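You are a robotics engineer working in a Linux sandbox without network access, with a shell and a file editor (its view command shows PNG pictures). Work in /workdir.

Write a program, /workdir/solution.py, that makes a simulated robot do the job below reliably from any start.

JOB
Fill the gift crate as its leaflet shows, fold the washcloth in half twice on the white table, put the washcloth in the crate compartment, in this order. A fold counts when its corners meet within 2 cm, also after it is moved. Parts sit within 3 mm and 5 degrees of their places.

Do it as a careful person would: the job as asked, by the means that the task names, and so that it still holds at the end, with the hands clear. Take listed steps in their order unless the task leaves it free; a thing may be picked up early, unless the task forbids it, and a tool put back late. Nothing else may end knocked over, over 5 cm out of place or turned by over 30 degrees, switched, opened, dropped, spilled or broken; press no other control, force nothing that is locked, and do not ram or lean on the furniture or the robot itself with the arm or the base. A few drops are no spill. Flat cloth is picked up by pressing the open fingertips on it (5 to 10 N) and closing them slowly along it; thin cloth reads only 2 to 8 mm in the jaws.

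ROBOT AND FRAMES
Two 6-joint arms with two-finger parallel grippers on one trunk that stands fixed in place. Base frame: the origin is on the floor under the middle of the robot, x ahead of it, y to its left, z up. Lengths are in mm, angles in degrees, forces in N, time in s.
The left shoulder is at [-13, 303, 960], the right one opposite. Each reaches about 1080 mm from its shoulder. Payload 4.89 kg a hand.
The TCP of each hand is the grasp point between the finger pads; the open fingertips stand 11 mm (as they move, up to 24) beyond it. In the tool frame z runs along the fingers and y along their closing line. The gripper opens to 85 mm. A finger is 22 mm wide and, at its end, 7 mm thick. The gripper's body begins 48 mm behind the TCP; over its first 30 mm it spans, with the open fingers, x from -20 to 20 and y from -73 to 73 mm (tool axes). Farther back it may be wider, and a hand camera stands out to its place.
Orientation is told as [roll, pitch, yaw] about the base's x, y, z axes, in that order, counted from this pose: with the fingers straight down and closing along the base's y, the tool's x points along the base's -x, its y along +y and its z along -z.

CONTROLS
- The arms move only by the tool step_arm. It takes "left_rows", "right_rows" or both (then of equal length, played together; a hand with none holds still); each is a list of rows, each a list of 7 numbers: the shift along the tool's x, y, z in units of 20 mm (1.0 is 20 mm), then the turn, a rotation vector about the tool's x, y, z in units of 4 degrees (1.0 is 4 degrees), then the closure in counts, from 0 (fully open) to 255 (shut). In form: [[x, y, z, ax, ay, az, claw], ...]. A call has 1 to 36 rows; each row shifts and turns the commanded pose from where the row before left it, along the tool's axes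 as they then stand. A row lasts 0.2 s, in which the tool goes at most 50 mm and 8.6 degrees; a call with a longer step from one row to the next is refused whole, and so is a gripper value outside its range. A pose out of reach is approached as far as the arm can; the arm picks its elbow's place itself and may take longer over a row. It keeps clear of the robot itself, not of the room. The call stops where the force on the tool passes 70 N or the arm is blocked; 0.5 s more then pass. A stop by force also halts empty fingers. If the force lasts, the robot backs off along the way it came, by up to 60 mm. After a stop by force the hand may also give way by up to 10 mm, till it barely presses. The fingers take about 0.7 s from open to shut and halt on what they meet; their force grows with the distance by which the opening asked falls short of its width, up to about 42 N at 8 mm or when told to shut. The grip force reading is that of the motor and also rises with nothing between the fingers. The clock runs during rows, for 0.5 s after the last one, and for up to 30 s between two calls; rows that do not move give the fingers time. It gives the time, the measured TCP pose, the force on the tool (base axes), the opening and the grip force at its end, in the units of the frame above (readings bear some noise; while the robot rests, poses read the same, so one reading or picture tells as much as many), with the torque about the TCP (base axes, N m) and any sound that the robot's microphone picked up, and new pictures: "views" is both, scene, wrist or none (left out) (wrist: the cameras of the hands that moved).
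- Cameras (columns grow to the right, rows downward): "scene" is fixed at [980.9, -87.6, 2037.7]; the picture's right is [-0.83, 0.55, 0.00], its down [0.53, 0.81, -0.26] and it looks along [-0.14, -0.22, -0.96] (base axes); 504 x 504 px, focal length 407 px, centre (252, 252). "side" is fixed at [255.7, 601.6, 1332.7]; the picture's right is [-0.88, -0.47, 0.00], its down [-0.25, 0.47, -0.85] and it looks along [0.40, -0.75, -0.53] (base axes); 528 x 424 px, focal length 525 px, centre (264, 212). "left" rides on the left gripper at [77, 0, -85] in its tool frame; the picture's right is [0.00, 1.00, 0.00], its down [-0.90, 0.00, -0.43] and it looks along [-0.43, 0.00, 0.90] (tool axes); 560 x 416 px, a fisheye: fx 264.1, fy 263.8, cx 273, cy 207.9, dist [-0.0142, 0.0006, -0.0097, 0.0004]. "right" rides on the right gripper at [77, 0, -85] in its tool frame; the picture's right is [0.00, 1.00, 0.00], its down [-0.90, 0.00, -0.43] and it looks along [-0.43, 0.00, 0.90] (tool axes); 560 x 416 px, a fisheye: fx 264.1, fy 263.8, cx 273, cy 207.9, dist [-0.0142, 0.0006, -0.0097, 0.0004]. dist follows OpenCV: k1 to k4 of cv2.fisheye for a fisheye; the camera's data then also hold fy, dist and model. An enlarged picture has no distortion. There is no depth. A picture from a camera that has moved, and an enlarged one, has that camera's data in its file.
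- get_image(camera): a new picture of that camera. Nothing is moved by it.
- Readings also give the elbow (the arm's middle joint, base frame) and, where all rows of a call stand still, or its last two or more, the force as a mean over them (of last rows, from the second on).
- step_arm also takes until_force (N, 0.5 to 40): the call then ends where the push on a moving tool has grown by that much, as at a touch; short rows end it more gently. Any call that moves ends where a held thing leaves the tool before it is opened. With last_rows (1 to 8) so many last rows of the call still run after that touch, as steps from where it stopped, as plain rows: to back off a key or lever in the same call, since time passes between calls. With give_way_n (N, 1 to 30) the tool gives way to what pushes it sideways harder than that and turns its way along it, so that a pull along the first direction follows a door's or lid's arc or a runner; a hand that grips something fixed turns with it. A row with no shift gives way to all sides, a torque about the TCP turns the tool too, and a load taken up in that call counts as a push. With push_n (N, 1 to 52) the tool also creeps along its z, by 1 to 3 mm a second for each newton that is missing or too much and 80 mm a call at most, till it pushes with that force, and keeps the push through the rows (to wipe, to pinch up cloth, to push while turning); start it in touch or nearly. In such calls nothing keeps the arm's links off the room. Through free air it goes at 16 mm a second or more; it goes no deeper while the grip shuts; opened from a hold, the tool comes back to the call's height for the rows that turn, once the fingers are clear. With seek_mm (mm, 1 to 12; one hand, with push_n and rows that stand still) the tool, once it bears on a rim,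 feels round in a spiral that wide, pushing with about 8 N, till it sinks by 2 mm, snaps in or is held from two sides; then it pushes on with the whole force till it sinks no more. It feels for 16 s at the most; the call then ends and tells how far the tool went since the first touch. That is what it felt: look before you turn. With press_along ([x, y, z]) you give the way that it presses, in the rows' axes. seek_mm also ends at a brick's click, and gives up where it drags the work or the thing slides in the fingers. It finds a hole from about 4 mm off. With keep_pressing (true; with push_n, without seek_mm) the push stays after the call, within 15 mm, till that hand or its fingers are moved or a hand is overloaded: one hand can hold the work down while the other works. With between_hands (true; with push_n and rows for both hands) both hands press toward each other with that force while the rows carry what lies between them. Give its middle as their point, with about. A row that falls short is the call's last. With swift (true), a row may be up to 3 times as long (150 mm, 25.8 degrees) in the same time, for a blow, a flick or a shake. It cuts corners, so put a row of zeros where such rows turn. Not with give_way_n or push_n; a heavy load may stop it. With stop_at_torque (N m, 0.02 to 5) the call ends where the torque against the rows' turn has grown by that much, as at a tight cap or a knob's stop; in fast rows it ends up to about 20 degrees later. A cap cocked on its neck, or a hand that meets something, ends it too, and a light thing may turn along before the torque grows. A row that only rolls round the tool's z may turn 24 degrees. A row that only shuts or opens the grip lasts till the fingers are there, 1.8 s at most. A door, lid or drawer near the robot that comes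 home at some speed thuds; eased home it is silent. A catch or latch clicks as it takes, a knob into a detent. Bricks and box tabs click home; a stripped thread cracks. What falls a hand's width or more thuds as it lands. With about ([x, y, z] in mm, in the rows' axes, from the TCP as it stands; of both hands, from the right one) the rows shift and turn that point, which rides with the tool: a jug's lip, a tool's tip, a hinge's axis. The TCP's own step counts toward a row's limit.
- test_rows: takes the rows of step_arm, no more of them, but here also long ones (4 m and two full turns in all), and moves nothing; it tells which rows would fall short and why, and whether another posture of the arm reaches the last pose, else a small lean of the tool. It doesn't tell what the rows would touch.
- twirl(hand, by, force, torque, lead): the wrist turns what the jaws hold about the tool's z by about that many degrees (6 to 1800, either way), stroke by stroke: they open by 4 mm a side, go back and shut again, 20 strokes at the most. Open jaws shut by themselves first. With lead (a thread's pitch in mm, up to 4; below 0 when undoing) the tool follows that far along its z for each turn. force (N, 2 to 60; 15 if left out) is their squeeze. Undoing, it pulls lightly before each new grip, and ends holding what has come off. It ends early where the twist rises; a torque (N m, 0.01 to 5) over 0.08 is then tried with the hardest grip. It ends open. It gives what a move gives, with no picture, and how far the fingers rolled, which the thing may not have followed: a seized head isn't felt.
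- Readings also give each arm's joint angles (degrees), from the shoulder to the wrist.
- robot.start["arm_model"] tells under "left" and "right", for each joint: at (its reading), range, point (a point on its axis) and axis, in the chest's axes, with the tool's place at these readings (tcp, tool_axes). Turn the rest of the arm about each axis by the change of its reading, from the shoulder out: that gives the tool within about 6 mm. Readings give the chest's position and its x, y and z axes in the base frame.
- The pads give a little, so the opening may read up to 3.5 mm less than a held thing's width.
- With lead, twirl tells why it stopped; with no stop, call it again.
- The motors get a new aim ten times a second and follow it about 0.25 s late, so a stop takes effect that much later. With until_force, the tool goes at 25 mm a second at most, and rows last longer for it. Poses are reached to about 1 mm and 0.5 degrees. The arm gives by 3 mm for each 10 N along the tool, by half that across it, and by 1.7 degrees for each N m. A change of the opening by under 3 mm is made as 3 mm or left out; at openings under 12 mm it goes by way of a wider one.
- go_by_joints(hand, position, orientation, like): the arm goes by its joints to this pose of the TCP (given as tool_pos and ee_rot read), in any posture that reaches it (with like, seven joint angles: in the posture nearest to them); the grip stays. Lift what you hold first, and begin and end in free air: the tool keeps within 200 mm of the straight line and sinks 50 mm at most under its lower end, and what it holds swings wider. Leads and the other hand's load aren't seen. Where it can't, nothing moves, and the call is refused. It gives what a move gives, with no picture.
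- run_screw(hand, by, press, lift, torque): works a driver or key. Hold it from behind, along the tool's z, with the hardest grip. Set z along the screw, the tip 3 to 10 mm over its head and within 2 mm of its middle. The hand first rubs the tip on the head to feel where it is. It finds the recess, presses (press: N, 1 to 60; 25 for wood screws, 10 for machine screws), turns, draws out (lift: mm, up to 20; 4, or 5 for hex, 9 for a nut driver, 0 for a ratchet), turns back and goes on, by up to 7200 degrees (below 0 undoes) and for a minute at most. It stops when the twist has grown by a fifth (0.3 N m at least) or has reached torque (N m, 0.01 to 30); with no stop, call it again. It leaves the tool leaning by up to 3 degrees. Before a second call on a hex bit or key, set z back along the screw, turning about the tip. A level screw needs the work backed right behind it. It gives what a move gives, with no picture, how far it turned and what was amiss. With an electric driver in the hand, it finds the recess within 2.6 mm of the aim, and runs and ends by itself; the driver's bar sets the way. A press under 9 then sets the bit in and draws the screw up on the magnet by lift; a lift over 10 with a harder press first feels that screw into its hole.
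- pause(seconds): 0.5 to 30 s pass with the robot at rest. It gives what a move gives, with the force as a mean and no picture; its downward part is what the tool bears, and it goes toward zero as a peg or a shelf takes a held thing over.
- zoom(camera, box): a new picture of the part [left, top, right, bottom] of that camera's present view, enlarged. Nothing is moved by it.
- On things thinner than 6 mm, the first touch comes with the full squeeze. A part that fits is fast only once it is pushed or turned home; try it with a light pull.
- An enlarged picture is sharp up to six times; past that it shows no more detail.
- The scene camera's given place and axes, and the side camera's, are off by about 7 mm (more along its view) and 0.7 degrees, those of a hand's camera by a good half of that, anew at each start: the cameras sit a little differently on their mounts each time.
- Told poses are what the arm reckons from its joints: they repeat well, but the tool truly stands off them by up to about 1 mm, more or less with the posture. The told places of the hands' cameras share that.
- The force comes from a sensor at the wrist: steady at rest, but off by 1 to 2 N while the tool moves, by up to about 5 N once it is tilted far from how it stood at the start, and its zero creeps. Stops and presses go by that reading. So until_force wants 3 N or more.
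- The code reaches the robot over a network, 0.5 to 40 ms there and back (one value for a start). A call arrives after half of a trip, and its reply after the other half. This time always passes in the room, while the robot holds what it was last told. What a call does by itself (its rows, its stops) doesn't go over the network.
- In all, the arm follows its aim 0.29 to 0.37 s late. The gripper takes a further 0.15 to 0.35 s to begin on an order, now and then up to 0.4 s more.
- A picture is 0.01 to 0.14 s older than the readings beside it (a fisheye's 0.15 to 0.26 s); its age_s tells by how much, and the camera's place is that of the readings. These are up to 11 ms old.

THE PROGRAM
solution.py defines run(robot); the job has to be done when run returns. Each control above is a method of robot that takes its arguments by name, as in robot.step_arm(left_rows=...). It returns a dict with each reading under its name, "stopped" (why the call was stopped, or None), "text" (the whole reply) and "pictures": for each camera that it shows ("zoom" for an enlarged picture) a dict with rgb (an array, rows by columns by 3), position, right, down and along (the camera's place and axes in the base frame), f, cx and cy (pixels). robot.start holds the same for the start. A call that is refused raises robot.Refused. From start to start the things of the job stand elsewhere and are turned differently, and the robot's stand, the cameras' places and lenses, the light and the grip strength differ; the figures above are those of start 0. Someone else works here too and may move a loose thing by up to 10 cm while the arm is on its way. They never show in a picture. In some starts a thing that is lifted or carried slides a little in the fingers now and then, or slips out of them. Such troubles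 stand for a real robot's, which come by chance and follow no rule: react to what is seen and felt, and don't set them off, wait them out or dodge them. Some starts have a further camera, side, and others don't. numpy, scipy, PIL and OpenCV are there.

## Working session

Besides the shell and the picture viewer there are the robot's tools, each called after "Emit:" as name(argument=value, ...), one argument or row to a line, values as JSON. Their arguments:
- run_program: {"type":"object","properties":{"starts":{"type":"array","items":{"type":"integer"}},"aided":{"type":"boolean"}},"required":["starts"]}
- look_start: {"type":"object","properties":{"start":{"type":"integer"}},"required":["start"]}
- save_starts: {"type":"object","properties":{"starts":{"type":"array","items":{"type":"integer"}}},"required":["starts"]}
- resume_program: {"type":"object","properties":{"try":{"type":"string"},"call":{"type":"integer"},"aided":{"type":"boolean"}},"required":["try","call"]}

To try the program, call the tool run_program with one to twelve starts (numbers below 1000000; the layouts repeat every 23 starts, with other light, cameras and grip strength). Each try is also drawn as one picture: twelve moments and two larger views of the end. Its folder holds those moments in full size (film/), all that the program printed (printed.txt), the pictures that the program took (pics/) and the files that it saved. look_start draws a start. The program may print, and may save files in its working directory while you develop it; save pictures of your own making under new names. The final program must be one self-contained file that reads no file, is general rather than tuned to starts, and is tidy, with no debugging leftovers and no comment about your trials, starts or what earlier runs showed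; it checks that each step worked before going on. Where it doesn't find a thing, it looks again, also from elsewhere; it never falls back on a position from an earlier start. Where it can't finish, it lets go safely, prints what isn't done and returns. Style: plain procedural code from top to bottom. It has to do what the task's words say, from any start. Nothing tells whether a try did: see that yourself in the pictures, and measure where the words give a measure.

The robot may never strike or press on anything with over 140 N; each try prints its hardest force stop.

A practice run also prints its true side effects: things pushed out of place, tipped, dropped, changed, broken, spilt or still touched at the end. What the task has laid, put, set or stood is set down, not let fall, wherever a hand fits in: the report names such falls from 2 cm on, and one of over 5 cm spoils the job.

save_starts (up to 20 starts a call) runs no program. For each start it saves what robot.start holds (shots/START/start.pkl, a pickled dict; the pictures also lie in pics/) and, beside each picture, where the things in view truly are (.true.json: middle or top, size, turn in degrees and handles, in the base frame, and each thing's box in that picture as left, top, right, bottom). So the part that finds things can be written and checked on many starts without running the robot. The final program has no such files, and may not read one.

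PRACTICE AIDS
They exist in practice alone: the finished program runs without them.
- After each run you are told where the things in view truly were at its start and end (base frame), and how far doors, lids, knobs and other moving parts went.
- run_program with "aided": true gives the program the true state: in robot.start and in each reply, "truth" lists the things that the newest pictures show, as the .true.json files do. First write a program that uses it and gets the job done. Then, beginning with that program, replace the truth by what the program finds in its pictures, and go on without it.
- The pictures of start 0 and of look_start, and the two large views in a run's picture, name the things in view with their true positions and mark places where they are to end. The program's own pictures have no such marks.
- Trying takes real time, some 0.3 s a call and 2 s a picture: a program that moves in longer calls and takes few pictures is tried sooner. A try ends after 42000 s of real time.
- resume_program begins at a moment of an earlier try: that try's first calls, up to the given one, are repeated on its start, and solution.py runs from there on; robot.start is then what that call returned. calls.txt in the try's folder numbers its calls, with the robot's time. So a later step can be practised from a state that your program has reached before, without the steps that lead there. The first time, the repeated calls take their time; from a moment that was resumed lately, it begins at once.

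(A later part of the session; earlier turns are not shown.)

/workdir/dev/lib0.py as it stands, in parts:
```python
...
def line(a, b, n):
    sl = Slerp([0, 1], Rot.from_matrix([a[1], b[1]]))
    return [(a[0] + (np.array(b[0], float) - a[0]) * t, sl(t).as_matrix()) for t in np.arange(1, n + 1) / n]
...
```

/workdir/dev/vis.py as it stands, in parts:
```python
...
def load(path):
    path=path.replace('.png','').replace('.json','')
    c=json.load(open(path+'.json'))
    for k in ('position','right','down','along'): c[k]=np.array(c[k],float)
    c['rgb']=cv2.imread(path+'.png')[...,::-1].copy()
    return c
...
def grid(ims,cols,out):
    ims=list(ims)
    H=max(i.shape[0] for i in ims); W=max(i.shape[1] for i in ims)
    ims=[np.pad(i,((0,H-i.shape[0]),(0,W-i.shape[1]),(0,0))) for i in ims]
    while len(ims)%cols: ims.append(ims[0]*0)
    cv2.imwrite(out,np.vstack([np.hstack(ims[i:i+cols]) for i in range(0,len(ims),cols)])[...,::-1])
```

View /tmp/a.png

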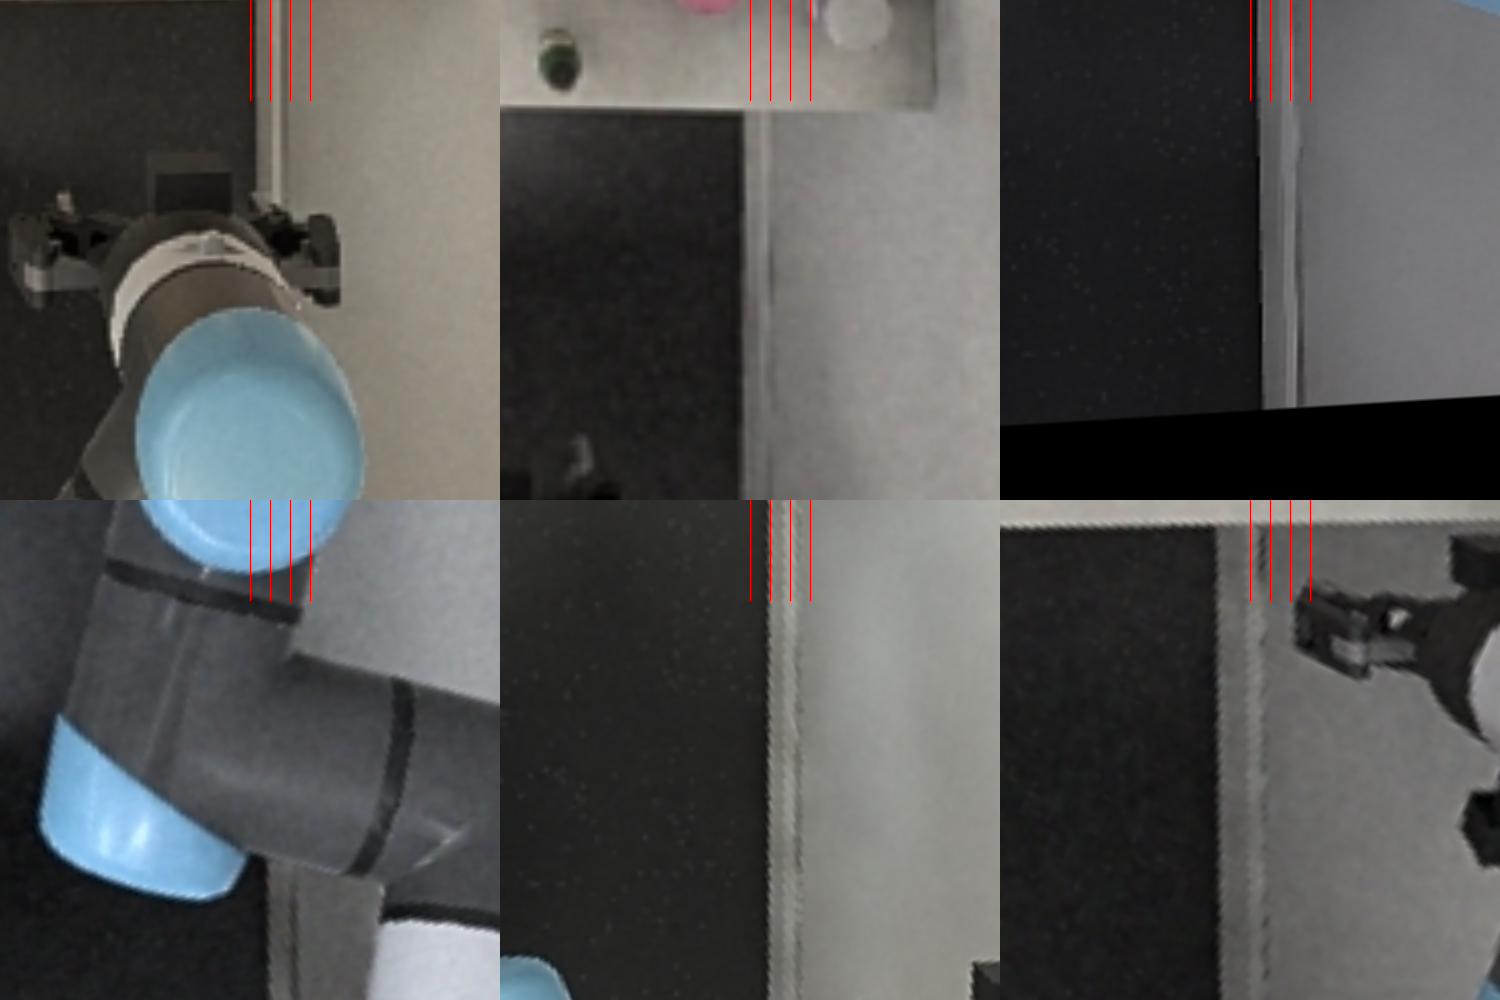

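```bash
mkdir -p /workdir/dev/p; cd /workdir/dev; cat > p/a_head.py <<'E'
"""Fills the gift crate, folds the washcloth twice and lays it into the crate's compartment.

A hand's pose is [x, y, z, yaw, roll, tilt]: the TCP, the heading across the closing line, and the leans about that
heading and about the closing line. A thing's pose is a 4 x 4 matrix with its origin in the middle of its foot.
"""
import cv2
import numpy as np
from scipy.spatial.transform import Rotation

HANDS = ('left', 'right')
SIDE = {'left': 1, 'right': -1}
UP = np.array([0.0, 0.0, 1.0])
RISE = np.array([0.0, 0.0, 1.0, 0.0, 0.0, 0.0])
DOWN = np.diag([-1.0, 1.0, -1.0])
TABLE = 740.0       # height of the white table
WALL = 322.0        # the room's wall runs this far to the right of the crate's middle
STRETCH = 800.0     # longest span from shoulder to wrist that is planned with

aim = {}            # commanded pose of each hand
jaws = {}           # commanded opening of each hand
now = {}            # newest readings
mount = {}          # error of each camera's mount: a shift and a turn in its own axes
world = {}          # pose of each thing as last seen

E
cat > p/b_geom.py <<'E'

# ---------------------------------------------------------------- geometry

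def unit(v):
    return v / np.maximum(np.linalg.norm(v, axis=-1, keepdims=True), 1e-9)


def heading(v):
    return np.degrees(np.arctan2(v[1], v[0]))


def toward(angle):
    return np.array([np.cos(np.radians(angle)), np.sin(np.radians(angle)), 0.0])


def wrapped(angle, period=360):
    return (angle + period / 2) % period - period / 2


def placed(position, turn=(0, 0, 0)):
    """The 4 x 4 matrix of a position and a rotation vector in degrees."""
    matrix = np.eye(4)
    matrix[:3, :3] = Rotation.from_rotvec(turn, degrees=True).as_matrix()
    matrix[:3, 3] = position
    return matrix


def carried(matrix, points):
    return np.asarray(points, float) @ matrix[:3, :3].T + matrix[:3, 3]


def frame(pose):
    matrix = placed(pose[:3])
    matrix[:3, :3] = Rotation.from_euler('ZXY', [pose[3], pose[4], -pose[5]], degrees=True).as_matrix() @ DOWN
    return matrix


def pose_of(matrix):
    yaw, roll, pitch = Rotation.from_matrix(matrix[:3, :3] @ DOWN).as_euler('ZXY', degrees=True)
    return np.array([*matrix[:3, 3], yaw, roll, -pitch])


def tip_length(width):
    return np.interp(width, [0, 20, 40, 60, 85], [24, 23.6, 22, 18.5, 11])


def tip_pose(point, yaw, roll=0, tilt=0, width=0):
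    """The pose that has the middle between the fingertips at the point."""
    pose = np.array([*point, yaw, roll, tilt], float)
    pose[:3] -= tip_length(width) * frame(pose)[:3, 2]
    return pose


def hand_points(width):
    """Points on the skin of the fingers, the gripper's body and its camera, in tool axes."""
    tip = tip_length(width)
    fingers = [(x * half, side * (width / 2 + y * thick), tip - back)
               for back, half, thick in ((0, 11, 7), (9, 11, 8), (18, 11, 10), (28, 13, 15), (38, 14, 22), (50, 20, 32))
               for x in (-1, 0, 1) for y in (0, 1) for side in (-1, 1)]
    body = [(x * deep, y * wide, z) for z, deep, wide in ((-48, 20, 66), (-78, 38, 66), (-120, 42, 42))
            for x in (-1, 0, 1) for y in (-1, -0.5, 0, 0.5, 1)]
    camera = [(x, y, z) for x in (55, 100) for y in (-24, 0, 24) for z in (-72, -115)]
    return np.array(fingers + body + camera)


def arm_layout(hand, pose):
    """For a pose: the span from shoulder to wrist, the last joint's angle, and how far right the arm extends."""
    tool = frame(pose)
    shoulder = np.array([60.0, 420.0 * SIDE[hand], 960.0])
    wrist = tool[:3, 3] - 242 * tool[:3, 2]
    swing = heading(wrist - shoulder) + SIDE[hand] * np.degrees(np.arcsin(134 / np.hypot(*(wrist - shoulder)[:2])))
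    across = toward(swing + 90)
    link = unit(np.cross(tool[:3, 2], across))
    forearm = wrist - 100 * link + SIDE[hand] * 134 * across
    last_joint = np.degrees(np.arctan2(link @ tool[:3, 1], -link @ tool[:3, 0]))
    rightmost = min(forearm[1] - 70, wrist[1] - 62, carried(tool, hand_points(60))[:, 1].min())
    return np.linalg.norm(forearm - shoulder), last_joint, rightmost


def wall_gap(hand, pose):
    return arm_layout(hand, pose)[2] - (world['crate'][1, 3] - WALL) if 'crate' in world else np.inf


def reachable(hand, pose):
    span, last_joint, _ = arm_layout(hand, pose)
    return span < STRETCH and abs(last_joint) < 168 and abs(pose[3] - wrapped(last_joint - pose[3]) * 0) < 178 and wall_gap(hand, pose) > 0

E
cat > /tmp/t.py <<'E'
exec(open('/workdir/dev/p/a_head.py').read()+open('/workdir/dev/p/b_geom.py').read())
print(arm_layout('right',np.array([760,-560,900,0,0,0.])),'expect j6 -22')
print(arm_layout('right',np.array([861,-559,900,156.3,0,0.])),'expect j6 -175')
print(arm_layout('left',np.array([558,-47.7,1075,0,0,0.])),'expect j6 31.9')
print(arm_layout('left',np.array([558,-47.7,1075,-90,0,0.])))
E
python3 /tmp/t.py; grep -h "joint angles" /workdir/runs/003_start0/printed.txt; grep -h "allow a turn" -r /workdir/runs/*/printed.txt | head
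```

```text
(np.float64(628.1188896377732), np.float64(-22.129172504367652), np.float64(-716.4595555957695)) expect j6 -22
(np.float64(725.065292615887), np.float64(-175.63188885666293), np.float64(-722.3406953754269)) expect j6 -175
(np.float64(672.500198033857), np.float64(-31.891598656240706), np.float64(-113.7)) expect j6 31.9
(np.float64(672.500198033857), np.float64(58.10840134375928), np.float64(-109.7))
left_joint angles: [31.9, 25.0, 0.0, 69.0, 93.9, 90.0, 31.9]
right_joint angles: [-22.1, 35.4, 0.0, 79.4, 114.6, 90.1, -22.1]
left_joint angles: [31.9, 25.0, 0.0, 69.0, 93.9, 90.0, 31.9]
right_joint angles: [-19.2, 49.3, 0.0, 54.6, 103.8, 90.5, -175.5]
right joints allow a turn about the tool's z of: [190.0, -150.0]
right joints allow a turn about the tool's z of: [350.0, 0.0]
```

```bash
cd /workdir/dev; python3 - <<'E'
s=open('p/b_geom.py').read()
i=s.index('def arm_layout')
s=s[:i]+'''def arm_layout(hand, pose):
    """For a pose: the span from shoulder to wrist, the last joint's angle, and the gap between arm and wall."""
    tool = frame(pose)
    shoulder = np.array([60.0, 420.0 * SIDE[hand], 960.0])
    wrist = tool[:3, 3] - 242 * tool[:3, 2]
    swing = heading(wrist - shoulder) + SIDE[hand] * np.degrees(np.arcsin(134 / np.hypot(*(wrist - shoulder)[:2])))
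    across = toward(swing + 90)
    forearm = wrist - 100 * unit(np.cross(tool[:3, 2], across)) + SIDE[hand] * 134 * across
    rightmost = min(forearm[1] - 70, wrist[1] - 62, carried(tool, OPEN_HAND)[:, 1].min())
    gap = rightmost - world['crate'][1, 3] + WALL if 'crate' in world else np.inf
    return np.linalg.norm(forearm - shoulder), swing - pose[3], gap


def reachable(hand, pose):
    span, last_joint, gap = arm_layout(hand, pose)
    return span < STRETCH and abs(last_joint) < 160 and gap > 0

'''
s=s.replace('''def arm_layout''','''OPEN_HAND = hand_points(70)


def arm_layout''')
open('p/b_geom.py','w').write(s)
E
cat > p/c_move.py <<'E'

# ---------------------------------------------------------------- motion

def measured(hand):
    turn = Rotation.from_euler('xyz', now[hand + '_ee_rot'], degrees=True).as_matrix() @ DOWN
    matrix = placed(now[hand + '_tool_pos'])
    matrix[:3, :3] = turn
    return matrix


def note(reply, resync=()):
    now.update(reply)
    for hand in resync:
        aim[hand] = pose_of(measured(hand))
    return reply


def closure(width):
    return float(np.clip((85 - width) * 3, 0, 255))


def rows_through(hand, poses, widths):
    rows, before = [], frame(aim[hand])
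    for pose, width in zip(poses, widths):
        step = np.linalg.inv(before) @ frame(pose)
        turn = Rotation.from_matrix(step[:3, :3]).as_rotvec(degrees=True)
        rows.append([*map(float, step[:3, 3] / 20), *map(float, turn / 4), closure(width)])
        before = frame(pose)
    return rows


def off_wall(hand, pose):
    pose = np.array(pose, float)
    for _ in range(3):
        pose[1] += max(0, -arm_layout(hand, pose)[2])
    return pose


def move(robot, *legs, step=40, width=None, **options):
    """Moves the hands through legs of the form {hand: pose}. Tells whether they got there without a stop."""
    hands = list(legs[0])
    ways = {hand: [aim[hand]] for hand in hands}
    for leg in legs:
        begin = {hand: ways[hand][-1] for hand in hands}
        change = np.array([leg[hand] - begin[hand] for hand in hands])
        count = max(np.linalg.norm(change[:, :3], axis=1).max() / step, np.linalg.norm(change[:, 3:], axis=1).max() / 7)
        count = max(1, int(np.ceil(count)))
        for hand, total in zip(hands, change):
            ways[hand] += [off_wall(hand, begin[hand] + total * (i + 1) / count) for i in range(count)]
    if width is not None:
        jaws.update({hand: width for hand in hands})
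    for first in range(1, len(ways[hands[0]]), 36):
        chunk = {hand: ways[hand][first:first + 36] for hand in hands}
        rows = {hand + '_rows': rows_through(hand, chunk[hand], [jaws[hand]] * 36) for hand in hands}
        note(robot.step_arm(**rows, **options))
        aim.update({hand: chunk[hand][-1] for hand in hands})
        astray = any(np.linalg.norm(measured(hand)[:3, 3] - aim[hand][:3]) > 12 for hand in hands)
        LOG('move', [(h[0], aim[h].round(1).tolist(), now[h + '_tool_pos'], now[h + '_force'], now[h + '_grip_width']) for h in hands], now['stopped'], astray)
        if now['stopped'] or astray:
            note(now, hands)
            return False
    return True


def grip(robot, hands, width):
    jaws.update({hand: width for hand in hands})
    note(robot.step_arm(**{hand + '_rows': [[0, 0, 0, 0, 0, 0, closure(width)]] * 3 for hand in hands}))
    LOG('grip', width, [(now[h + '_grip_width'], now[h + '_grip_force'], now[h + '_force']) for h in hands])

E
cat > p/dbg.py <<'E'
import os, re, time, pickle
_LOG = open('log.txt', 'w')
np.set_printoptions(suppress=True, precision=1, linewidth=250)
def LOG(*a): print('%.1f' % now.get('clock', 0), *a, file=_LOG, flush=True)
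def START(): return int(re.findall(r'start(\d+)', os.getcwd())[0])
def TRUE(r, name): return next((t for t in r.get('truth', []) if name in t['name']), None)
E
cat > x1.py <<'E'
def look_pose(target, yaw, dist, tilt=0):
    pose = np.array([0, 0, 0, yaw, 0, tilt], float)
    pose[:3] = target - carried(frame(pose), np.array([77, 0, -85]) + dist * np.array([-0.26, 0, 0.966]))
    return pose
def zoom_on(robot, hand, pic, P, rad):
    d = np.array(P) - pic['position']; x, y, z = d @ pic['right'], d @ pic['down'], d @ pic['along']
    r = np.hypot(x, y); t = np.arctan2(r, z); u = np.array([pic['cx'] + pic['f'] * t * x / r, pic['cy'] + pic['f'] * t * y / r]); h = rad * pic['f'] / np.linalg.norm(d)
    return robot.zoom(camera=hand, box=[int(max(0, u[0] - h)), int(max(0, u[1] - h)), int(min(560, u[0] + h)), int(min(416, u[1] + h))])
def run(robot):
    note(robot.start, HANDS); jaws.update(left=85, right=85)
    tb = np.array(TRUE(robot.start, 'white table')['top']); C = tb + [-105, -195, 0]
    world['crate'] = placed(C)
    W = np.array(TRUE(robot.start, 'washcloth')['centre'])
    out = {}
    def shot(tag, h):
        r = robot.get_image(camera=h); out[tag] = (r['pictures'][h], r.get('truth'), measured(h)); return r['pictures'][h]
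    move(robot, {'left': look_pose(W * [1, 1, 0] + UP * 745, 0, 330, 10) + [0, 60, 0, 0, 0, 0], 'right': np.array([C[0] - 120, C[1] - 60, 1040, 0, 0, 10])})
    shot('look0', 'right'); p = shot('cloth0', 'left')
    out['cloth0z'] = (zoom_on(robot, 'left', p, W, 170)['pictures']['zoom'],)
    T = C + [0, -60, 20]
    for i, (yaw, d) in enumerate(((-90, 270), (0, 240), (90, 270))):
        move(robot, {'right': look_pose(T + [-20 * (yaw != 0), 0, 0], yaw, d, 0)}); p = shot('cal%d' % i, 'right')
        if START() < 3: out['calz%d' % i] = (zoom_on(robot, 'right', p, C + [0, -90, 20], 130)['pictures']['zoom'],)
    for n in ('dish', 'honey', 'jar', 'tablet', 'vial'):
        t = TRUE(robot.start, n)
        if t is None: continue
        P = np.array(t['centre'])
        near = P[1] < C[1] - 120
        yaw, tilt = (-90, 35) if near else (0, 0)
        pose = tip_pose([P[0], P[1], t['foot_top_z'][1] + 45], yaw, 0, tilt, 85)
        up = aim['right'].copy(); up[2] = max(up[2], 880)
        if not move(robot, {'right': up}, {'right': pose * [1, 1, 0, 1, 1, 1] + RISE * 880}, {'right': pose}): break
        p = shot(n, 'right')
        if START() < 4: out[n + 'z'] = (zoom_on(robot, 'right', p, P, 60)['pictures']['zoom'],)
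    pickle.dump(out, open('views.pkl', 'wb'))
E
cat p/a_head.py p/dbg.py p/b_geom.py p/c_move.py x1.py > ../solution.py
```

```text
(no output)
```

Emit:
run_program(
  starts=[0,1,2,3,4,5,6,7,8,9,10,11],
  aided=true,
)

```text
start 0: the program ran to its end; ended at 34 s after 28 calls; force stops 0; side effects: none; picture: runs/009_start0/film.png
truly, at the start (base frame, mm): bamboo soap dish middle [684.0, -185.0, 750.0], turned 104.0 degrees; honey soap middle [850.0, -731.0, 752.0], turned -32.0 degrees; bath salts jar middle [703.0, -341.0, 768.0], turned 4.0 degrees; pink bath tablet middle [732.0, -722.0, 752.0], turned -116.0 degrees; bath oil vial middle [708.0, -474.0, 772.0], turned 135.0 degrees; washcloth middle [859.0, -31.0, 758.0], its own corners [[918.0, 10.0, 743.0], [956.0, -85.0, 743.0], [727.0, -36.0, 743.0], [871.0, 104.0, 743.0]], 36% lying open; white table top [980.0, -272.0, 740.0], turned -90.0 degrees; crate compartment top [875.0, -388.0, 746.0], turned -90.0 degrees
truly, at the end (base frame, mm): bamboo soap dish middle [684.0, -185.0, 750.0], turned 104.0 degrees; honey soap middle [850.0, -731.0, 752.0], turned -32.0 degrees; bath salts jar middle [703.0, -341.0, 768.0], turned 4.0 degrees; pink bath tablet middle [732.0, -722.0, 752.0], turned -116.0 degrees; bath oil vial middle [708.0, -474.0, 772.0], turned 135.0 degrees; washcloth middle [859.0, -31.0, 758.0], its own corners [[918.0, 10.0, 743.0], [956.0, -85.0, 743.0], [727.0, -36.0, 743.0], [871.0, 104.0, 743.0]], 36% lying open; white table top [980.0, -272.0, 740.0], turned -90.0 degrees; crate compartment top [875.0, -388.0, 746.0], turned -90.0 degrees; gift crate middle [875.0, -467.0, 757.0], turned -90.0 degrees; batch card middle [790.0, 390.0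, 890.0], turned -87.0 degrees

start 1: the program ran to its end; ended at 29 s after 28 calls; force stops 0; side effects: none; picture: runs/009_start1/film.png
truly, at the start (base frame, mm): bamboo soap dish middle [736.0, -215.0, 750.0], turned -86.0 degrees; honey soap middle [703.0, -386.0, 752.0], turned -83.0 degrees; bath salts jar middle [862.0, -731.0, 768.0], turned 65.0 degrees; pink bath tablet middle [744.0, -728.0, 752.0], turned 180.0 degrees; bath oil vial middle [688.0, -492.0, 772.0], turned 118.0 degrees; washcloth middle [779.0, 17.0, 756.0], its own corners [[854.0, 31.0, 745.0], [850.0, -79.0, 743.0], [650.0, 73.0, 743.0], [846.0, 132.0, 744.0]], 39% lying open; white table top [980.0, -272.0, 740.0], turned -90.0 degrees; crate compartment top [875.0, -388.0, 746.0], turned -90.0 degrees; gift crate middle [875.0, -467.0, 757.0], turned -90.0 degrees
truly, at the end (base frame, mm): bamboo soap dish middle [823.0, -181.0, 750.0], turned -84.0 degrees; honey soap middle [703.0, -386.0, 752.0], turned -83.0 degrees; bath salts jar middle [862.0, -731.0, 768.0], turned 65.0 degrees; pink bath tablet middle [744.0, -728.0, 752.0], turned 180.0 degrees; bath oil vial middle [688.0, -492.0, 772.0], turned 118.0 degrees; washcloth middle [779.0, 17.0, 756.0], its own corners [[854.0, 31.0, 745.0], [850.0, -79.0, 743.0], [650.0, 73.0, 743.0], [846.0, 132.0, 744.0]], 39% lying open; white table top [980.0, -272.0, 740.0], turned -90.0 degrees; crate compartment top [875.0, -388.0, 746.0], turned -90.0 degrees; gift crate middle [875.0, -467.0, 757.0], turned -90.0 degrees; batch card middle [790.0, 390.0, 890.0], turned -87.0 degrees

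start 2: the program ran to its end; ended at 29 s after 28 calls; force stops 0; side effects: none; picture: runs/009_start2/film.png
truly, at the start (base frame, mm): bamboo soap dish middle [779.0, -6.0, 750.0], turned 65.0 degrees; honey soap middle [695.0, -178.0, 752.0], turned -125.0 degrees; bath salts jar middle [666.0, -364.0, 768.0], turned 46.0 degrees; pink bath tablet middle [660.0, -442.0, 752.0], turned -105.0 degrees; bath oil vial middle [741.0, -456.0, 772.0], turned 100.0 degrees; washcloth middle [834.0, 189.0, 758.0], its own corners [[918.0, 191.0, 750.0], [907.0, 99.0, 743.0], [715.0, 239.0, 743.0], [897.0, 303.0, 744.0]], 35% lying open; white table top [980.0, -72.0, 740.0], turned -90.0 degrees; crate compartment top [875.0, -188.0, 746.0], turned -90.0 degrees
truly, at the end (base frame, mm): bamboo soap dish middle [779.0, -6.0, 750.0], turned 65.0 degrees; honey soap middle [695.0, -178.0, 752.0], turned -125.0 degrees; bath salts jar middle [666.0, -364.0, 768.0], turned 46.0 degrees; pink bath tablet middle [660.0, -442.0, 752.0], turned -105.0 degrees; bath oil vial middle [741.0, -456.0, 772.0], turned 100.0 degrees; washcloth middle [834.0, 189.0, 758.0], its own corners [[918.0, 191.0, 750.0], [907.0, 99.0, 743.0], [715.0, 239.0, 743.0], [897.0, 303.0, 744.0]], 35% lying open; white table top [980.0, -72.0, 740.0], turned -90.0 degrees; crate compartment top [875.0, -188.0, 746.0], turned -90.0 degrees; gift crate middle [875.0, -267.0, 757.0], turned -90.0 degrees; batch card middle [790.0, 590.0, 890.0], turned -87.0 degrees; gift set leaflet middle [1103.0, -200.0, 873.0], turned -93.0 degrees

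start 3: the program ran to its end; ended at 28 s after 25 calls; force stops 0; side effects: none; picture: runs/009_start3/film.png
truly, at the start (base frame, mm): bamboo soap dish middle [696.0, -9.0, 750.0], turned -51.0 degrees; honey soap middle [706.0, -205.0, 752.0], turned 1.0 degrees; bath salts jar middle [701.0, -285.0, 768.0], turned -41.0 degrees; pink bath tablet middle [784.0, -518.0, 752.0], turned -50.0 degrees; bath oil vial middle [723.0, -437.0, 772.0], turned 60.0 degrees; washcloth middle [840.0, 161.0, 756.0], its own corners [[928.0, 139.0, 743.0], [894.0, 48.0, 743.0], [711.0, 232.0, 743.0], [927.0, 267.0, 743.0]], 43% lying open; white table top [980.0, -72.0, 740.0], turned -90.0 degrees; crate compartment top [875.0, -188.0, 746.0], turned -90.0 degrees; gift crate middle [875.0, -267.0, 757.0], turned -90.0 degrees
truly, at the end (base frame, mm): bamboo soap dish middle [696.0, -9.0, 750.0], turned -51.0 degrees; honey soap middle [706.0, -205.0, 752.0], turned 1.0 degrees; bath salts jar middle [701.0, -285.0, 768.0], turned -41.0 degrees; pink bath tablet middle [784.0, -518.0, 752.0], turned -50.0 degrees; bath oil vial middle [723.0, -437.0, 772.0], turned 60.0 degrees; washcloth middle [840.0, 161.0, 756.0], its own corners [[928.0, 139.0, 743.0], [894.0, 48.0, 743.0], [711.0, 232.0, 743.0], [927.0, 267.0, 743.0]], 43% lying open; white table top [980.0, -72.0, 740.0], turned -90.0 degrees; crate compartment top [875.0, -188.0, 746.0], turned -90.0 degrees; gift crate middle [875.0, -267.0, 757.0], turned -90.0 degrees; batch card middle [790.0, 590.0, 890.0], turned -87.0 degrees

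start 4: the program ran to its end; ended at 29 s after 20 calls; force stops 0; side effects: none; picture: runs/009_start4/film.png
truly, at the start (base frame, mm): bamboo soap dish middle [666.0, 27.0, 750.0], turned 88.0 degrees; honey soap middle [707.0, -218.0, 752.0], turned 119.0 degrees; bath salts jar middle [694.0, -532.0, 768.0], turned -173.0 degrees; pink bath tablet middle [710.0, -446.0, 752.0], turned -163.0 degrees; bath oil vial middle [657.0, -352.0, 772.0], turned -169.0 degrees; washcloth middle [802.0, 160.0, 758.0], its own corners [[859.0, 180.0, 743.0], [884.0, 75.0, 743.0], [663.0, 187.0, 744.0], [857.0, 279.0, 744.0]], 40% lying open; white table top [980.0, -72.0, 740.0], turned -90.0 degrees; crate compartment top [875.0, -188.0, 746.0], turned -90.0 degrees; gift crate middle [875.0, -267.0, 757.0], turned -90.0 degrees
truly, at the end (base frame, mm): bamboo soap dish middle [666.0, 27.0, 750.0], turned 88.0 degrees; honey soap middle [707.0, -218.0, 752.0], turned 119.0 degrees; bath salts jar middle [694.0, -532.0, 768.0], turned -173.0 degrees; pink bath tablet middle [710.0, -446.0, 752.0], turned -163.0 degrees; bath oil vial middle [657.0, -352.0, 772.0], turned -169.0 degrees; washcloth middle [802.0, 160.0, 758.0], its own corners [[859.0, 180.0, 743.0], [884.0, 75.0, 743.0], [663.0, 187.0, 744.0], [857.0, 279.0, 744.0]], 40% lying open; white table top [980.0, -72.0, 740.0], turned -90.0 degrees; crate compartment top [875.0, -188.0, 746.0], turned -90.0 degrees; gift crate middle [875.0, -267.0, 757.0], turned -90.0 degrees; batch card middle [790.0, 590.0, 890.0], turned -87.0 degrees

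start 5: the program ran to its end; ended at 27 s after 20 calls; force stops 0; side effects: none; picture: runs/009_start5/film.png
truly, at the start (base frame, mm): bamboo soap dish middle [764.0, -178.0, 750.0], turned -118.0 degrees; honey soap middle [771.0, -320.0, 752.0], turned -83.0 degrees; bath salts jar middle [773.0, -431.0, 768.0], turned 150.0 degrees; pink bath tablet middle [834.0, -576.0, 752.0], turned -141.0 degrees; bath oil vial middle [705.0, -284.0, 772.0], turned 5.0 degrees; washcloth middle [844.0, 84.0, 757.0], its own corners [[926.0, 101.0, 743.0], [926.0, -1.0, 743.0], [718.0, 132.0, 743.0], [895.0, 196.0, 744.0]], 36% lying open; white table top [1030.0, -122.0, 740.0], turned -90.0 degrees; crate compartment top [925.0, -238.0, 746.0], turned -90.0 degrees; gift crate middle [925.0, -317.0, 757.0], turned -90.0 degrees
truly, at the end (base frame, mm): bamboo soap dish middle [764.0, -178.0, 750.0], turned -118.0 degrees; honey soap middle [771.0, -320.0, 752.0], turned -83.0 degrees; bath salts jar middle [773.0, -431.0, 768.0], turned 150.0 degrees; pink bath tablet middle [834.0, -576.0, 752.0], turned -141.0 degrees; bath oil vial middle [705.0, -284.0, 772.0], turned 5.0 degrees; washcloth middle [844.0, 84.0, 757.0], its own corners [[926.0, 101.0, 743.0], [926.0, -1.0, 743.0], [718.0, 132.0, 743.0], [895.0, 196.0, 744.0]], 36% lying open; white table top [1030.0, -122.0, 740.0], turned -90.0 degrees; crate compartment top [925.0, -238.0, 746.0], turned -90.0 degrees; gift crate middle [925.0, -317.0, 757.0], turned -90.0 degrees; batch card middle [840.0, 540.0, 890.0], turned -87.0 degrees

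start 6: the program ran to its end; ended at 27 s after 20 calls; force stops 0; side effects: none; picture: runs/009_start6/film.png
truly, at the start (base frame, mm): bamboo soap dish middle [680.0, -5.0, 750.0], turned 1.0 degrees; honey soap middle [712.0, -303.0, 752.0], turned 154.0 degrees; bath salts jar middle [856.0, -491.0, 768.0], turned -9.0 degrees; pink bath tablet middle [734.0, -497.0, 752.0], turned 13.0 degrees; bath oil vial middle [656.0, -426.0, 772.0], turned 33.0 degrees; washcloth middle [884.0, 158.0, 760.0], its own corners [[962.0, 188.0, 743.0], [973.0, 87.0, 743.0], [755.0, 180.0, 743.0], [905.0, 290.0, 743.0]], 35% lying open; white table top [980.0, -72.0, 740.0], turned -90.0 degrees; crate compartment top [875.0, -188.0, 746.0], turned -90.0 degrees; gift crate middle [875.0, -267.0, 757.0], turned -90.0 degrees
truly, at the end (base frame, mm): bamboo soap dish middle [680.0, -5.0, 750.0], turned 1.0 degrees; honey soap middle [712.0, -303.0, 752.0], turned 154.0 degrees; bath salts jar middle [856.0, -491.0, 768.0], turned -9.0 degrees; pink bath tablet middle [734.0, -497.0, 752.0], turned 13.0 degrees; bath oil vial middle [656.0, -426.0, 772.0], turned 33.0 degrees; washcloth middle [884.0, 158.0, 760.0], its own corners [[962.0, 188.0, 743.0], [973.0, 87.0, 743.0], [755.0, 180.0, 743.0], [905.0, 290.0, 743.0]], 35% lying open; white table top [980.0, -72.0, 740.0], turned -90.0 degrees; crate compartment top [875.0, -188.0, 746.0], turned -90.0 degrees; gift crate middle [875.0, -267.0, 757.0], turned -90.0 degrees; batch card middle [790.0, 590.0, 890.0], turned -87.0 degrees; gift set leaflet middle [1091.0, -113.0, 873.0], turned -90.0 degrees

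start 7: the program ran to its end; ended at 30 s after 20 calls; force stops 0; side effects: none; picture: runs/009_start7/film.png
truly, at the start (base frame, mm): bamboo soap dish middle [710.0, -274.0, 750.0], turned -67.0 degrees; honey soap middle [707.0, -393.0, 752.0], turned 112.0 degrees; bath salts jar middle [705.0, -115.0, 768.0], turned 9.0 degrees; pink bath tablet middle [909.0, -632.0, 752.0], turned -88.0 degrees; bath oil vial middle [679.0, -479.0, 772.0], turned -107.0 degrees; washcloth middle [850.0, 43.0, 757.0], its own corners [[935.0, 75.0, 744.0], [955.0, -14.0, 743.0], [706.0, 34.0, 743.0], [869.0, 176.0, 744.0]], 42% lying open; white table top [980.0, -172.0, 740.0], turned -90.0 degrees; crate compartment top [875.0, -288.0, 746.0], turned -90.0 degrees; gift crate middle [875.0, -367.0, 757.0], turned -90.0 degrees
truly, at the end (base frame, mm): bamboo soap dish middle [710.0, -274.0, 750.0], turned -67.0 degrees; honey soap middle [707.0, -393.0, 752.0], turned 112.0 degrees; bath salts jar middle [705.0, -115.0, 768.0], turned 9.0 degrees; pink bath tablet middle [909.0, -632.0, 752.0], turned -88.0 degrees; bath oil vial middle [679.0, -479.0, 772.0], turned -107.0 degrees; washcloth middle [850.0, 43.0, 757.0], its own corners [[935.0, 75.0, 744.0], [955.0, -14.0, 743.0], [706.0, 34.0, 743.0], [869.0, 176.0, 744.0]], 42% lying open; white table top [980.0, -172.0, 740.0], turned -90.0 degrees; crate compartment top [875.0, -288.0, 746.0], turned -90.0 degrees; gift crate middle [875.0, -367.0, 757.0], turned -90.0 degrees; batch card middle [790.0, 490.0, 890.0], turned -87.0 degrees

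start 8: the program ran to its end; ended at 33 s after 20 calls; force stops 0; side effects: none; picture: runs/009_start8/film.png
truly, at the start (base frame, mm): bamboo soap dish middle [696.0, -109.0, 750.0], turned 131.0 degrees; honey soap middle [775.0, -635.0, 752.0], turned -77.0 degrees; bath salts jar middle [702.0, -294.0, 768.0], turned -76.0 degrees; pink bath tablet middle [715.0, -498.0, 752.0], turned -92.0 degrees; bath oil vial middle [730.0, -439.0, 772.0], turned -80.0 degrees; washcloth middle [835.0, 79.0, 757.0], its own corners [[912.0, 131.0, 746.0], [951.0, 40.0, 743.0], [694.0, 50.0, 743.0], [818.0, 208.0, 744.0]], 39% lying open; white table top [980.0, -172.0, 740.0], turned -90.0 degrees; crate compartment top [875.0, -288.0, 746.0], turned -90.0 degrees; gift crate middle [875.0, -367.0, 757.0], turned -90.0 degrees
truly, at the end (base frame, mm): bamboo soap dish middle [696.0, -109.0, 750.0], turned 131.0 degrees; honey soap middle [775.0, -635.0, 752.0], turned -77.0 degrees; bath salts jar middle [702.0, -294.0, 768.0], turned -76.0 degrees; pink bath tablet middle [715.0, -498.0, 752.0], turned -92.0 degrees; bath oil vial middle [730.0, -439.0, 772.0], turned -80.0 degrees; washcloth middle [835.0, 79.0, 757.0], its own corners [[912.0, 131.0, 746.0], [951.0, 40.0, 743.0], [694.0, 50.0, 743.0], [818.0, 208.0, 744.0]], 39% lying open; white table top [980.0, -172.0, 740.0], turned -90.0 degrees; crate compartment top [875.0, -288.0, 746.0], turned -90.0 degrees; gift crate middle [875.0, -367.0, 757.0], turned -90.0 degrees; batch card middle [790.0, 490.0, 890.0], turned -87.0 degrees; gift set leaflet middle [1148.0, -397.0, 873.0], turned -85.0 degrees

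start 9: the program ran to its end; ended at 28 s after 20 calls; force stops 0; side effects: none; picture: runs/009_start9/film.png
truly, at the start (base frame, mm): bamboo soap dish middle [702.0, 44.0, 750.0], turned -117.0 degrees; honey soap middle [708.0, -312.0, 752.0], turned -123.0 degrees; bath salts jar middle [814.0, -505.0, 768.0], turned -148.0 degrees; pink bath tablet middle [689.0, -520.0, 752.0], turned 158.0 degrees; bath oil vial middle [721.0, -440.0, 772.0], turned 78.0 degrees; washcloth middle [865.0, 165.0, 758.0], its own corners [[941.0, 203.0, 743.0], [966.0, 128.0, 751.0], [731.0, 161.0, 744.0], [889.0, 283.0, 744.0]], 35% lying open; white table top [980.0, -72.0, 740.0], turned -90.0 degrees; crate compartment top [875.0, -188.0, 746.0], turned -90.0 degrees; gift crate middle [875.0, -267.0, 757.0], turned -90.0 degrees
truly, at the end (base frame, mm): bamboo soap dish middle [702.0, 44.0, 750.0], turned -117.0 degrees; honey soap middle [708.0, -312.0, 752.0], turned -123.0 degrees; bath salts jar middle [814.0, -505.0, 768.0], turned -148.0 degrees; pink bath tablet middle [689.0, -520.0, 752.0], turned 158.0 degrees; bath oil vial middle [721.0, -440.0, 772.0], turned 78.0 degrees; washcloth middle [865.0, 165.0, 758.0], its own corners [[941.0, 203.0, 743.0], [966.0, 128.0, 751.0], [731.0, 161.0, 744.0], [889.0, 283.0, 744.0]], 35% lying open; white table top [980.0, -72.0, 740.0], turned -90.0 degrees; crate compartment top [875.0, -188.0, 746.0], turned -90.0 degrees; gift crate middle [875.0, -267.0, 757.0], turned -90.0 degrees; batch card middle [790.0, 590.0, 890.0], turned -87.0 degrees

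start 10: the program ran to its end; ended at 28 s after 20 calls; force stops 0; side effects: none; picture: runs/009_start10/film.png
truly, at the start (base frame, mm): bamboo soap dish middle [747.0, -120.0, 750.0], turned 70.0 degrees; honey soap middle [697.0, -323.0, 752.0], turned -118.0 degrees; bath salts jar middle [713.0, -663.0, 768.0], turned 114.0 degrees; pink bath tablet middle [681.0, -581.0, 752.0], turned -63.0 degrees; bath oil vial middle [711.0, -515.0, 772.0], turned -73.0 degrees; washcloth middle [888.0, 36.0, 758.0], its own corners [[974.0, 62.0, 747.0], [992.0, -8.0, 754.0], [752.0, 20.0, 744.0], [916.0, 152.0, 744.0]], 36% lying open; white table top [980.0, -172.0, 740.0], turned -90.0 degrees; crate compartment top [875.0, -288.0, 746.0], turned -90.0 degrees; batch card middle [790.0, 490.0, 890.0], turned -87.0 degrees
truly, at the end (base frame, mm): bamboo soap dish middle [747.0, -120.0, 750.0], turned 70.0 degrees; honey soap middle [697.0, -323.0, 752.0], turned -118.0 degrees; bath salts jar middle [713.0, -663.0, 768.0], turned 114.0 degrees; pink bath tablet middle [681.0, -581.0, 752.0], turned -63.0 degrees; bath oil vial middle [711.0, -515.0, 772.0], turned -73.0 degrees; washcloth middle [888.0, 36.0, 758.0], its own corners [[974.0, 62.0, 747.0], [992.0, -8.0, 754.0], [752.0, 20.0, 744.0], [916.0, 152.0, 744.0]], 36% lying open; white table top [980.0, -172.0, 740.0], turned -90.0 degrees; crate compartment top [875.0, -288.0, 746.0], turned -90.0 degrees; gift crate middle [875.0, -367.0, 757.0], turned -90.0 degrees; batch card middle [790.0, 490.0, 890.0], turned -87.0 degrees

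start 11: the program ran to its end; ended at 28 s after 20 calls; force stops 0; side effects: none; picture: runs/009_start11/film.png
truly, at the start (base frame, mm): bamboo soap dish middle [712.0, -161.0, 750.0], turned 60.0 degrees; honey soap middle [726.0, -348.0, 752.0], turned 85.0 degrees; bath salts jar middle [710.0, -457.0, 768.0], turned 15.0 degrees; pink bath tablet middle [644.0, -447.0, 752.0], turned 179.0 degrees; bath oil vial middle [720.0, -634.0, 772.0], turned 53.0 degrees; washcloth middle [864.0, 34.0, 757.0], its own corners [[938.0, 84.0, 743.0], [978.0, -5.0, 743.0], [736.0, 22.0, 743.0], [834.0, 168.0, 743.0]], 37% lying open; white table top [980.0, -172.0, 740.0], turned -90.0 degrees; crate compartment top [875.0, -288.0, 746.0], turned -90.0 degrees; gift crate middle [875.0, -367.0, 757.0], turned -90.0 degrees
truly, at the end (base frame, mm): bamboo soap dish middle [712.0, -161.0, 750.0], turned 60.0 degrees; honey soap middle [726.0, -348.0, 752.0], turned 85.0 degrees; bath salts jar middle [710.0, -457.0, 768.0], turned 15.0 degrees; pink bath tablet middle [644.0, -447.0, 752.0], turned 179.0 degrees; bath oil vial middle [720.0, -634.0, 772.0], turned 53.0 degrees; washcloth middle [864.0, 34.0, 757.0], its own corners [[938.0, 84.0, 743.0], [978.0, -5.0, 743.0], [736.0, 22.0, 743.0], [834.0, 168.0, 743.0]], 37% lying open; white table top [980.0, -172.0, 740.0], turned -90.0 degrees; crate compartment top [875.0, -288.0, 746.0], turned -90.0 degrees; gift crate middle [875.0, -367.0, 757.0], turned -90.0 degrees; batch card middle [790.0, 490.0, 890.0], turned -87.0 degrees
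```

```bash
cd /workdir; grep -h "True$" runs/009_*/log.txt | cut -c1-250; cat > /tmp/t.py <<'E'
import sys,pickle; sys.path.insert(0,'dev')
from vis import *
ims=[]
for k in range(3):
    V=pickle.load(open(f'runs/009_start{k}/views.pkl','rb'))
    for n in ('dish','honey','jar','tablet','vial'):
        im=V[n+'z'][0]['rgb']; s=380/max(im.shape[:2]); ims.append(cv2.resize(im,None,fx=s,fy=s,interpolation=cv2.INTER_AREA))
print(im.shape)
grid(ims,5,'/tmp/a.png')
V=pickle.load(open(f'runs/009_start5/views.pkl','rb'))
grid([V[n][0]['rgb'] for n in ('look0','cloth0','cal0','cal1','cal2','jar')],3,'/tmp/b.png')
E
python3 /tmp/t.py
```

```text
(560, 560, 3)
```

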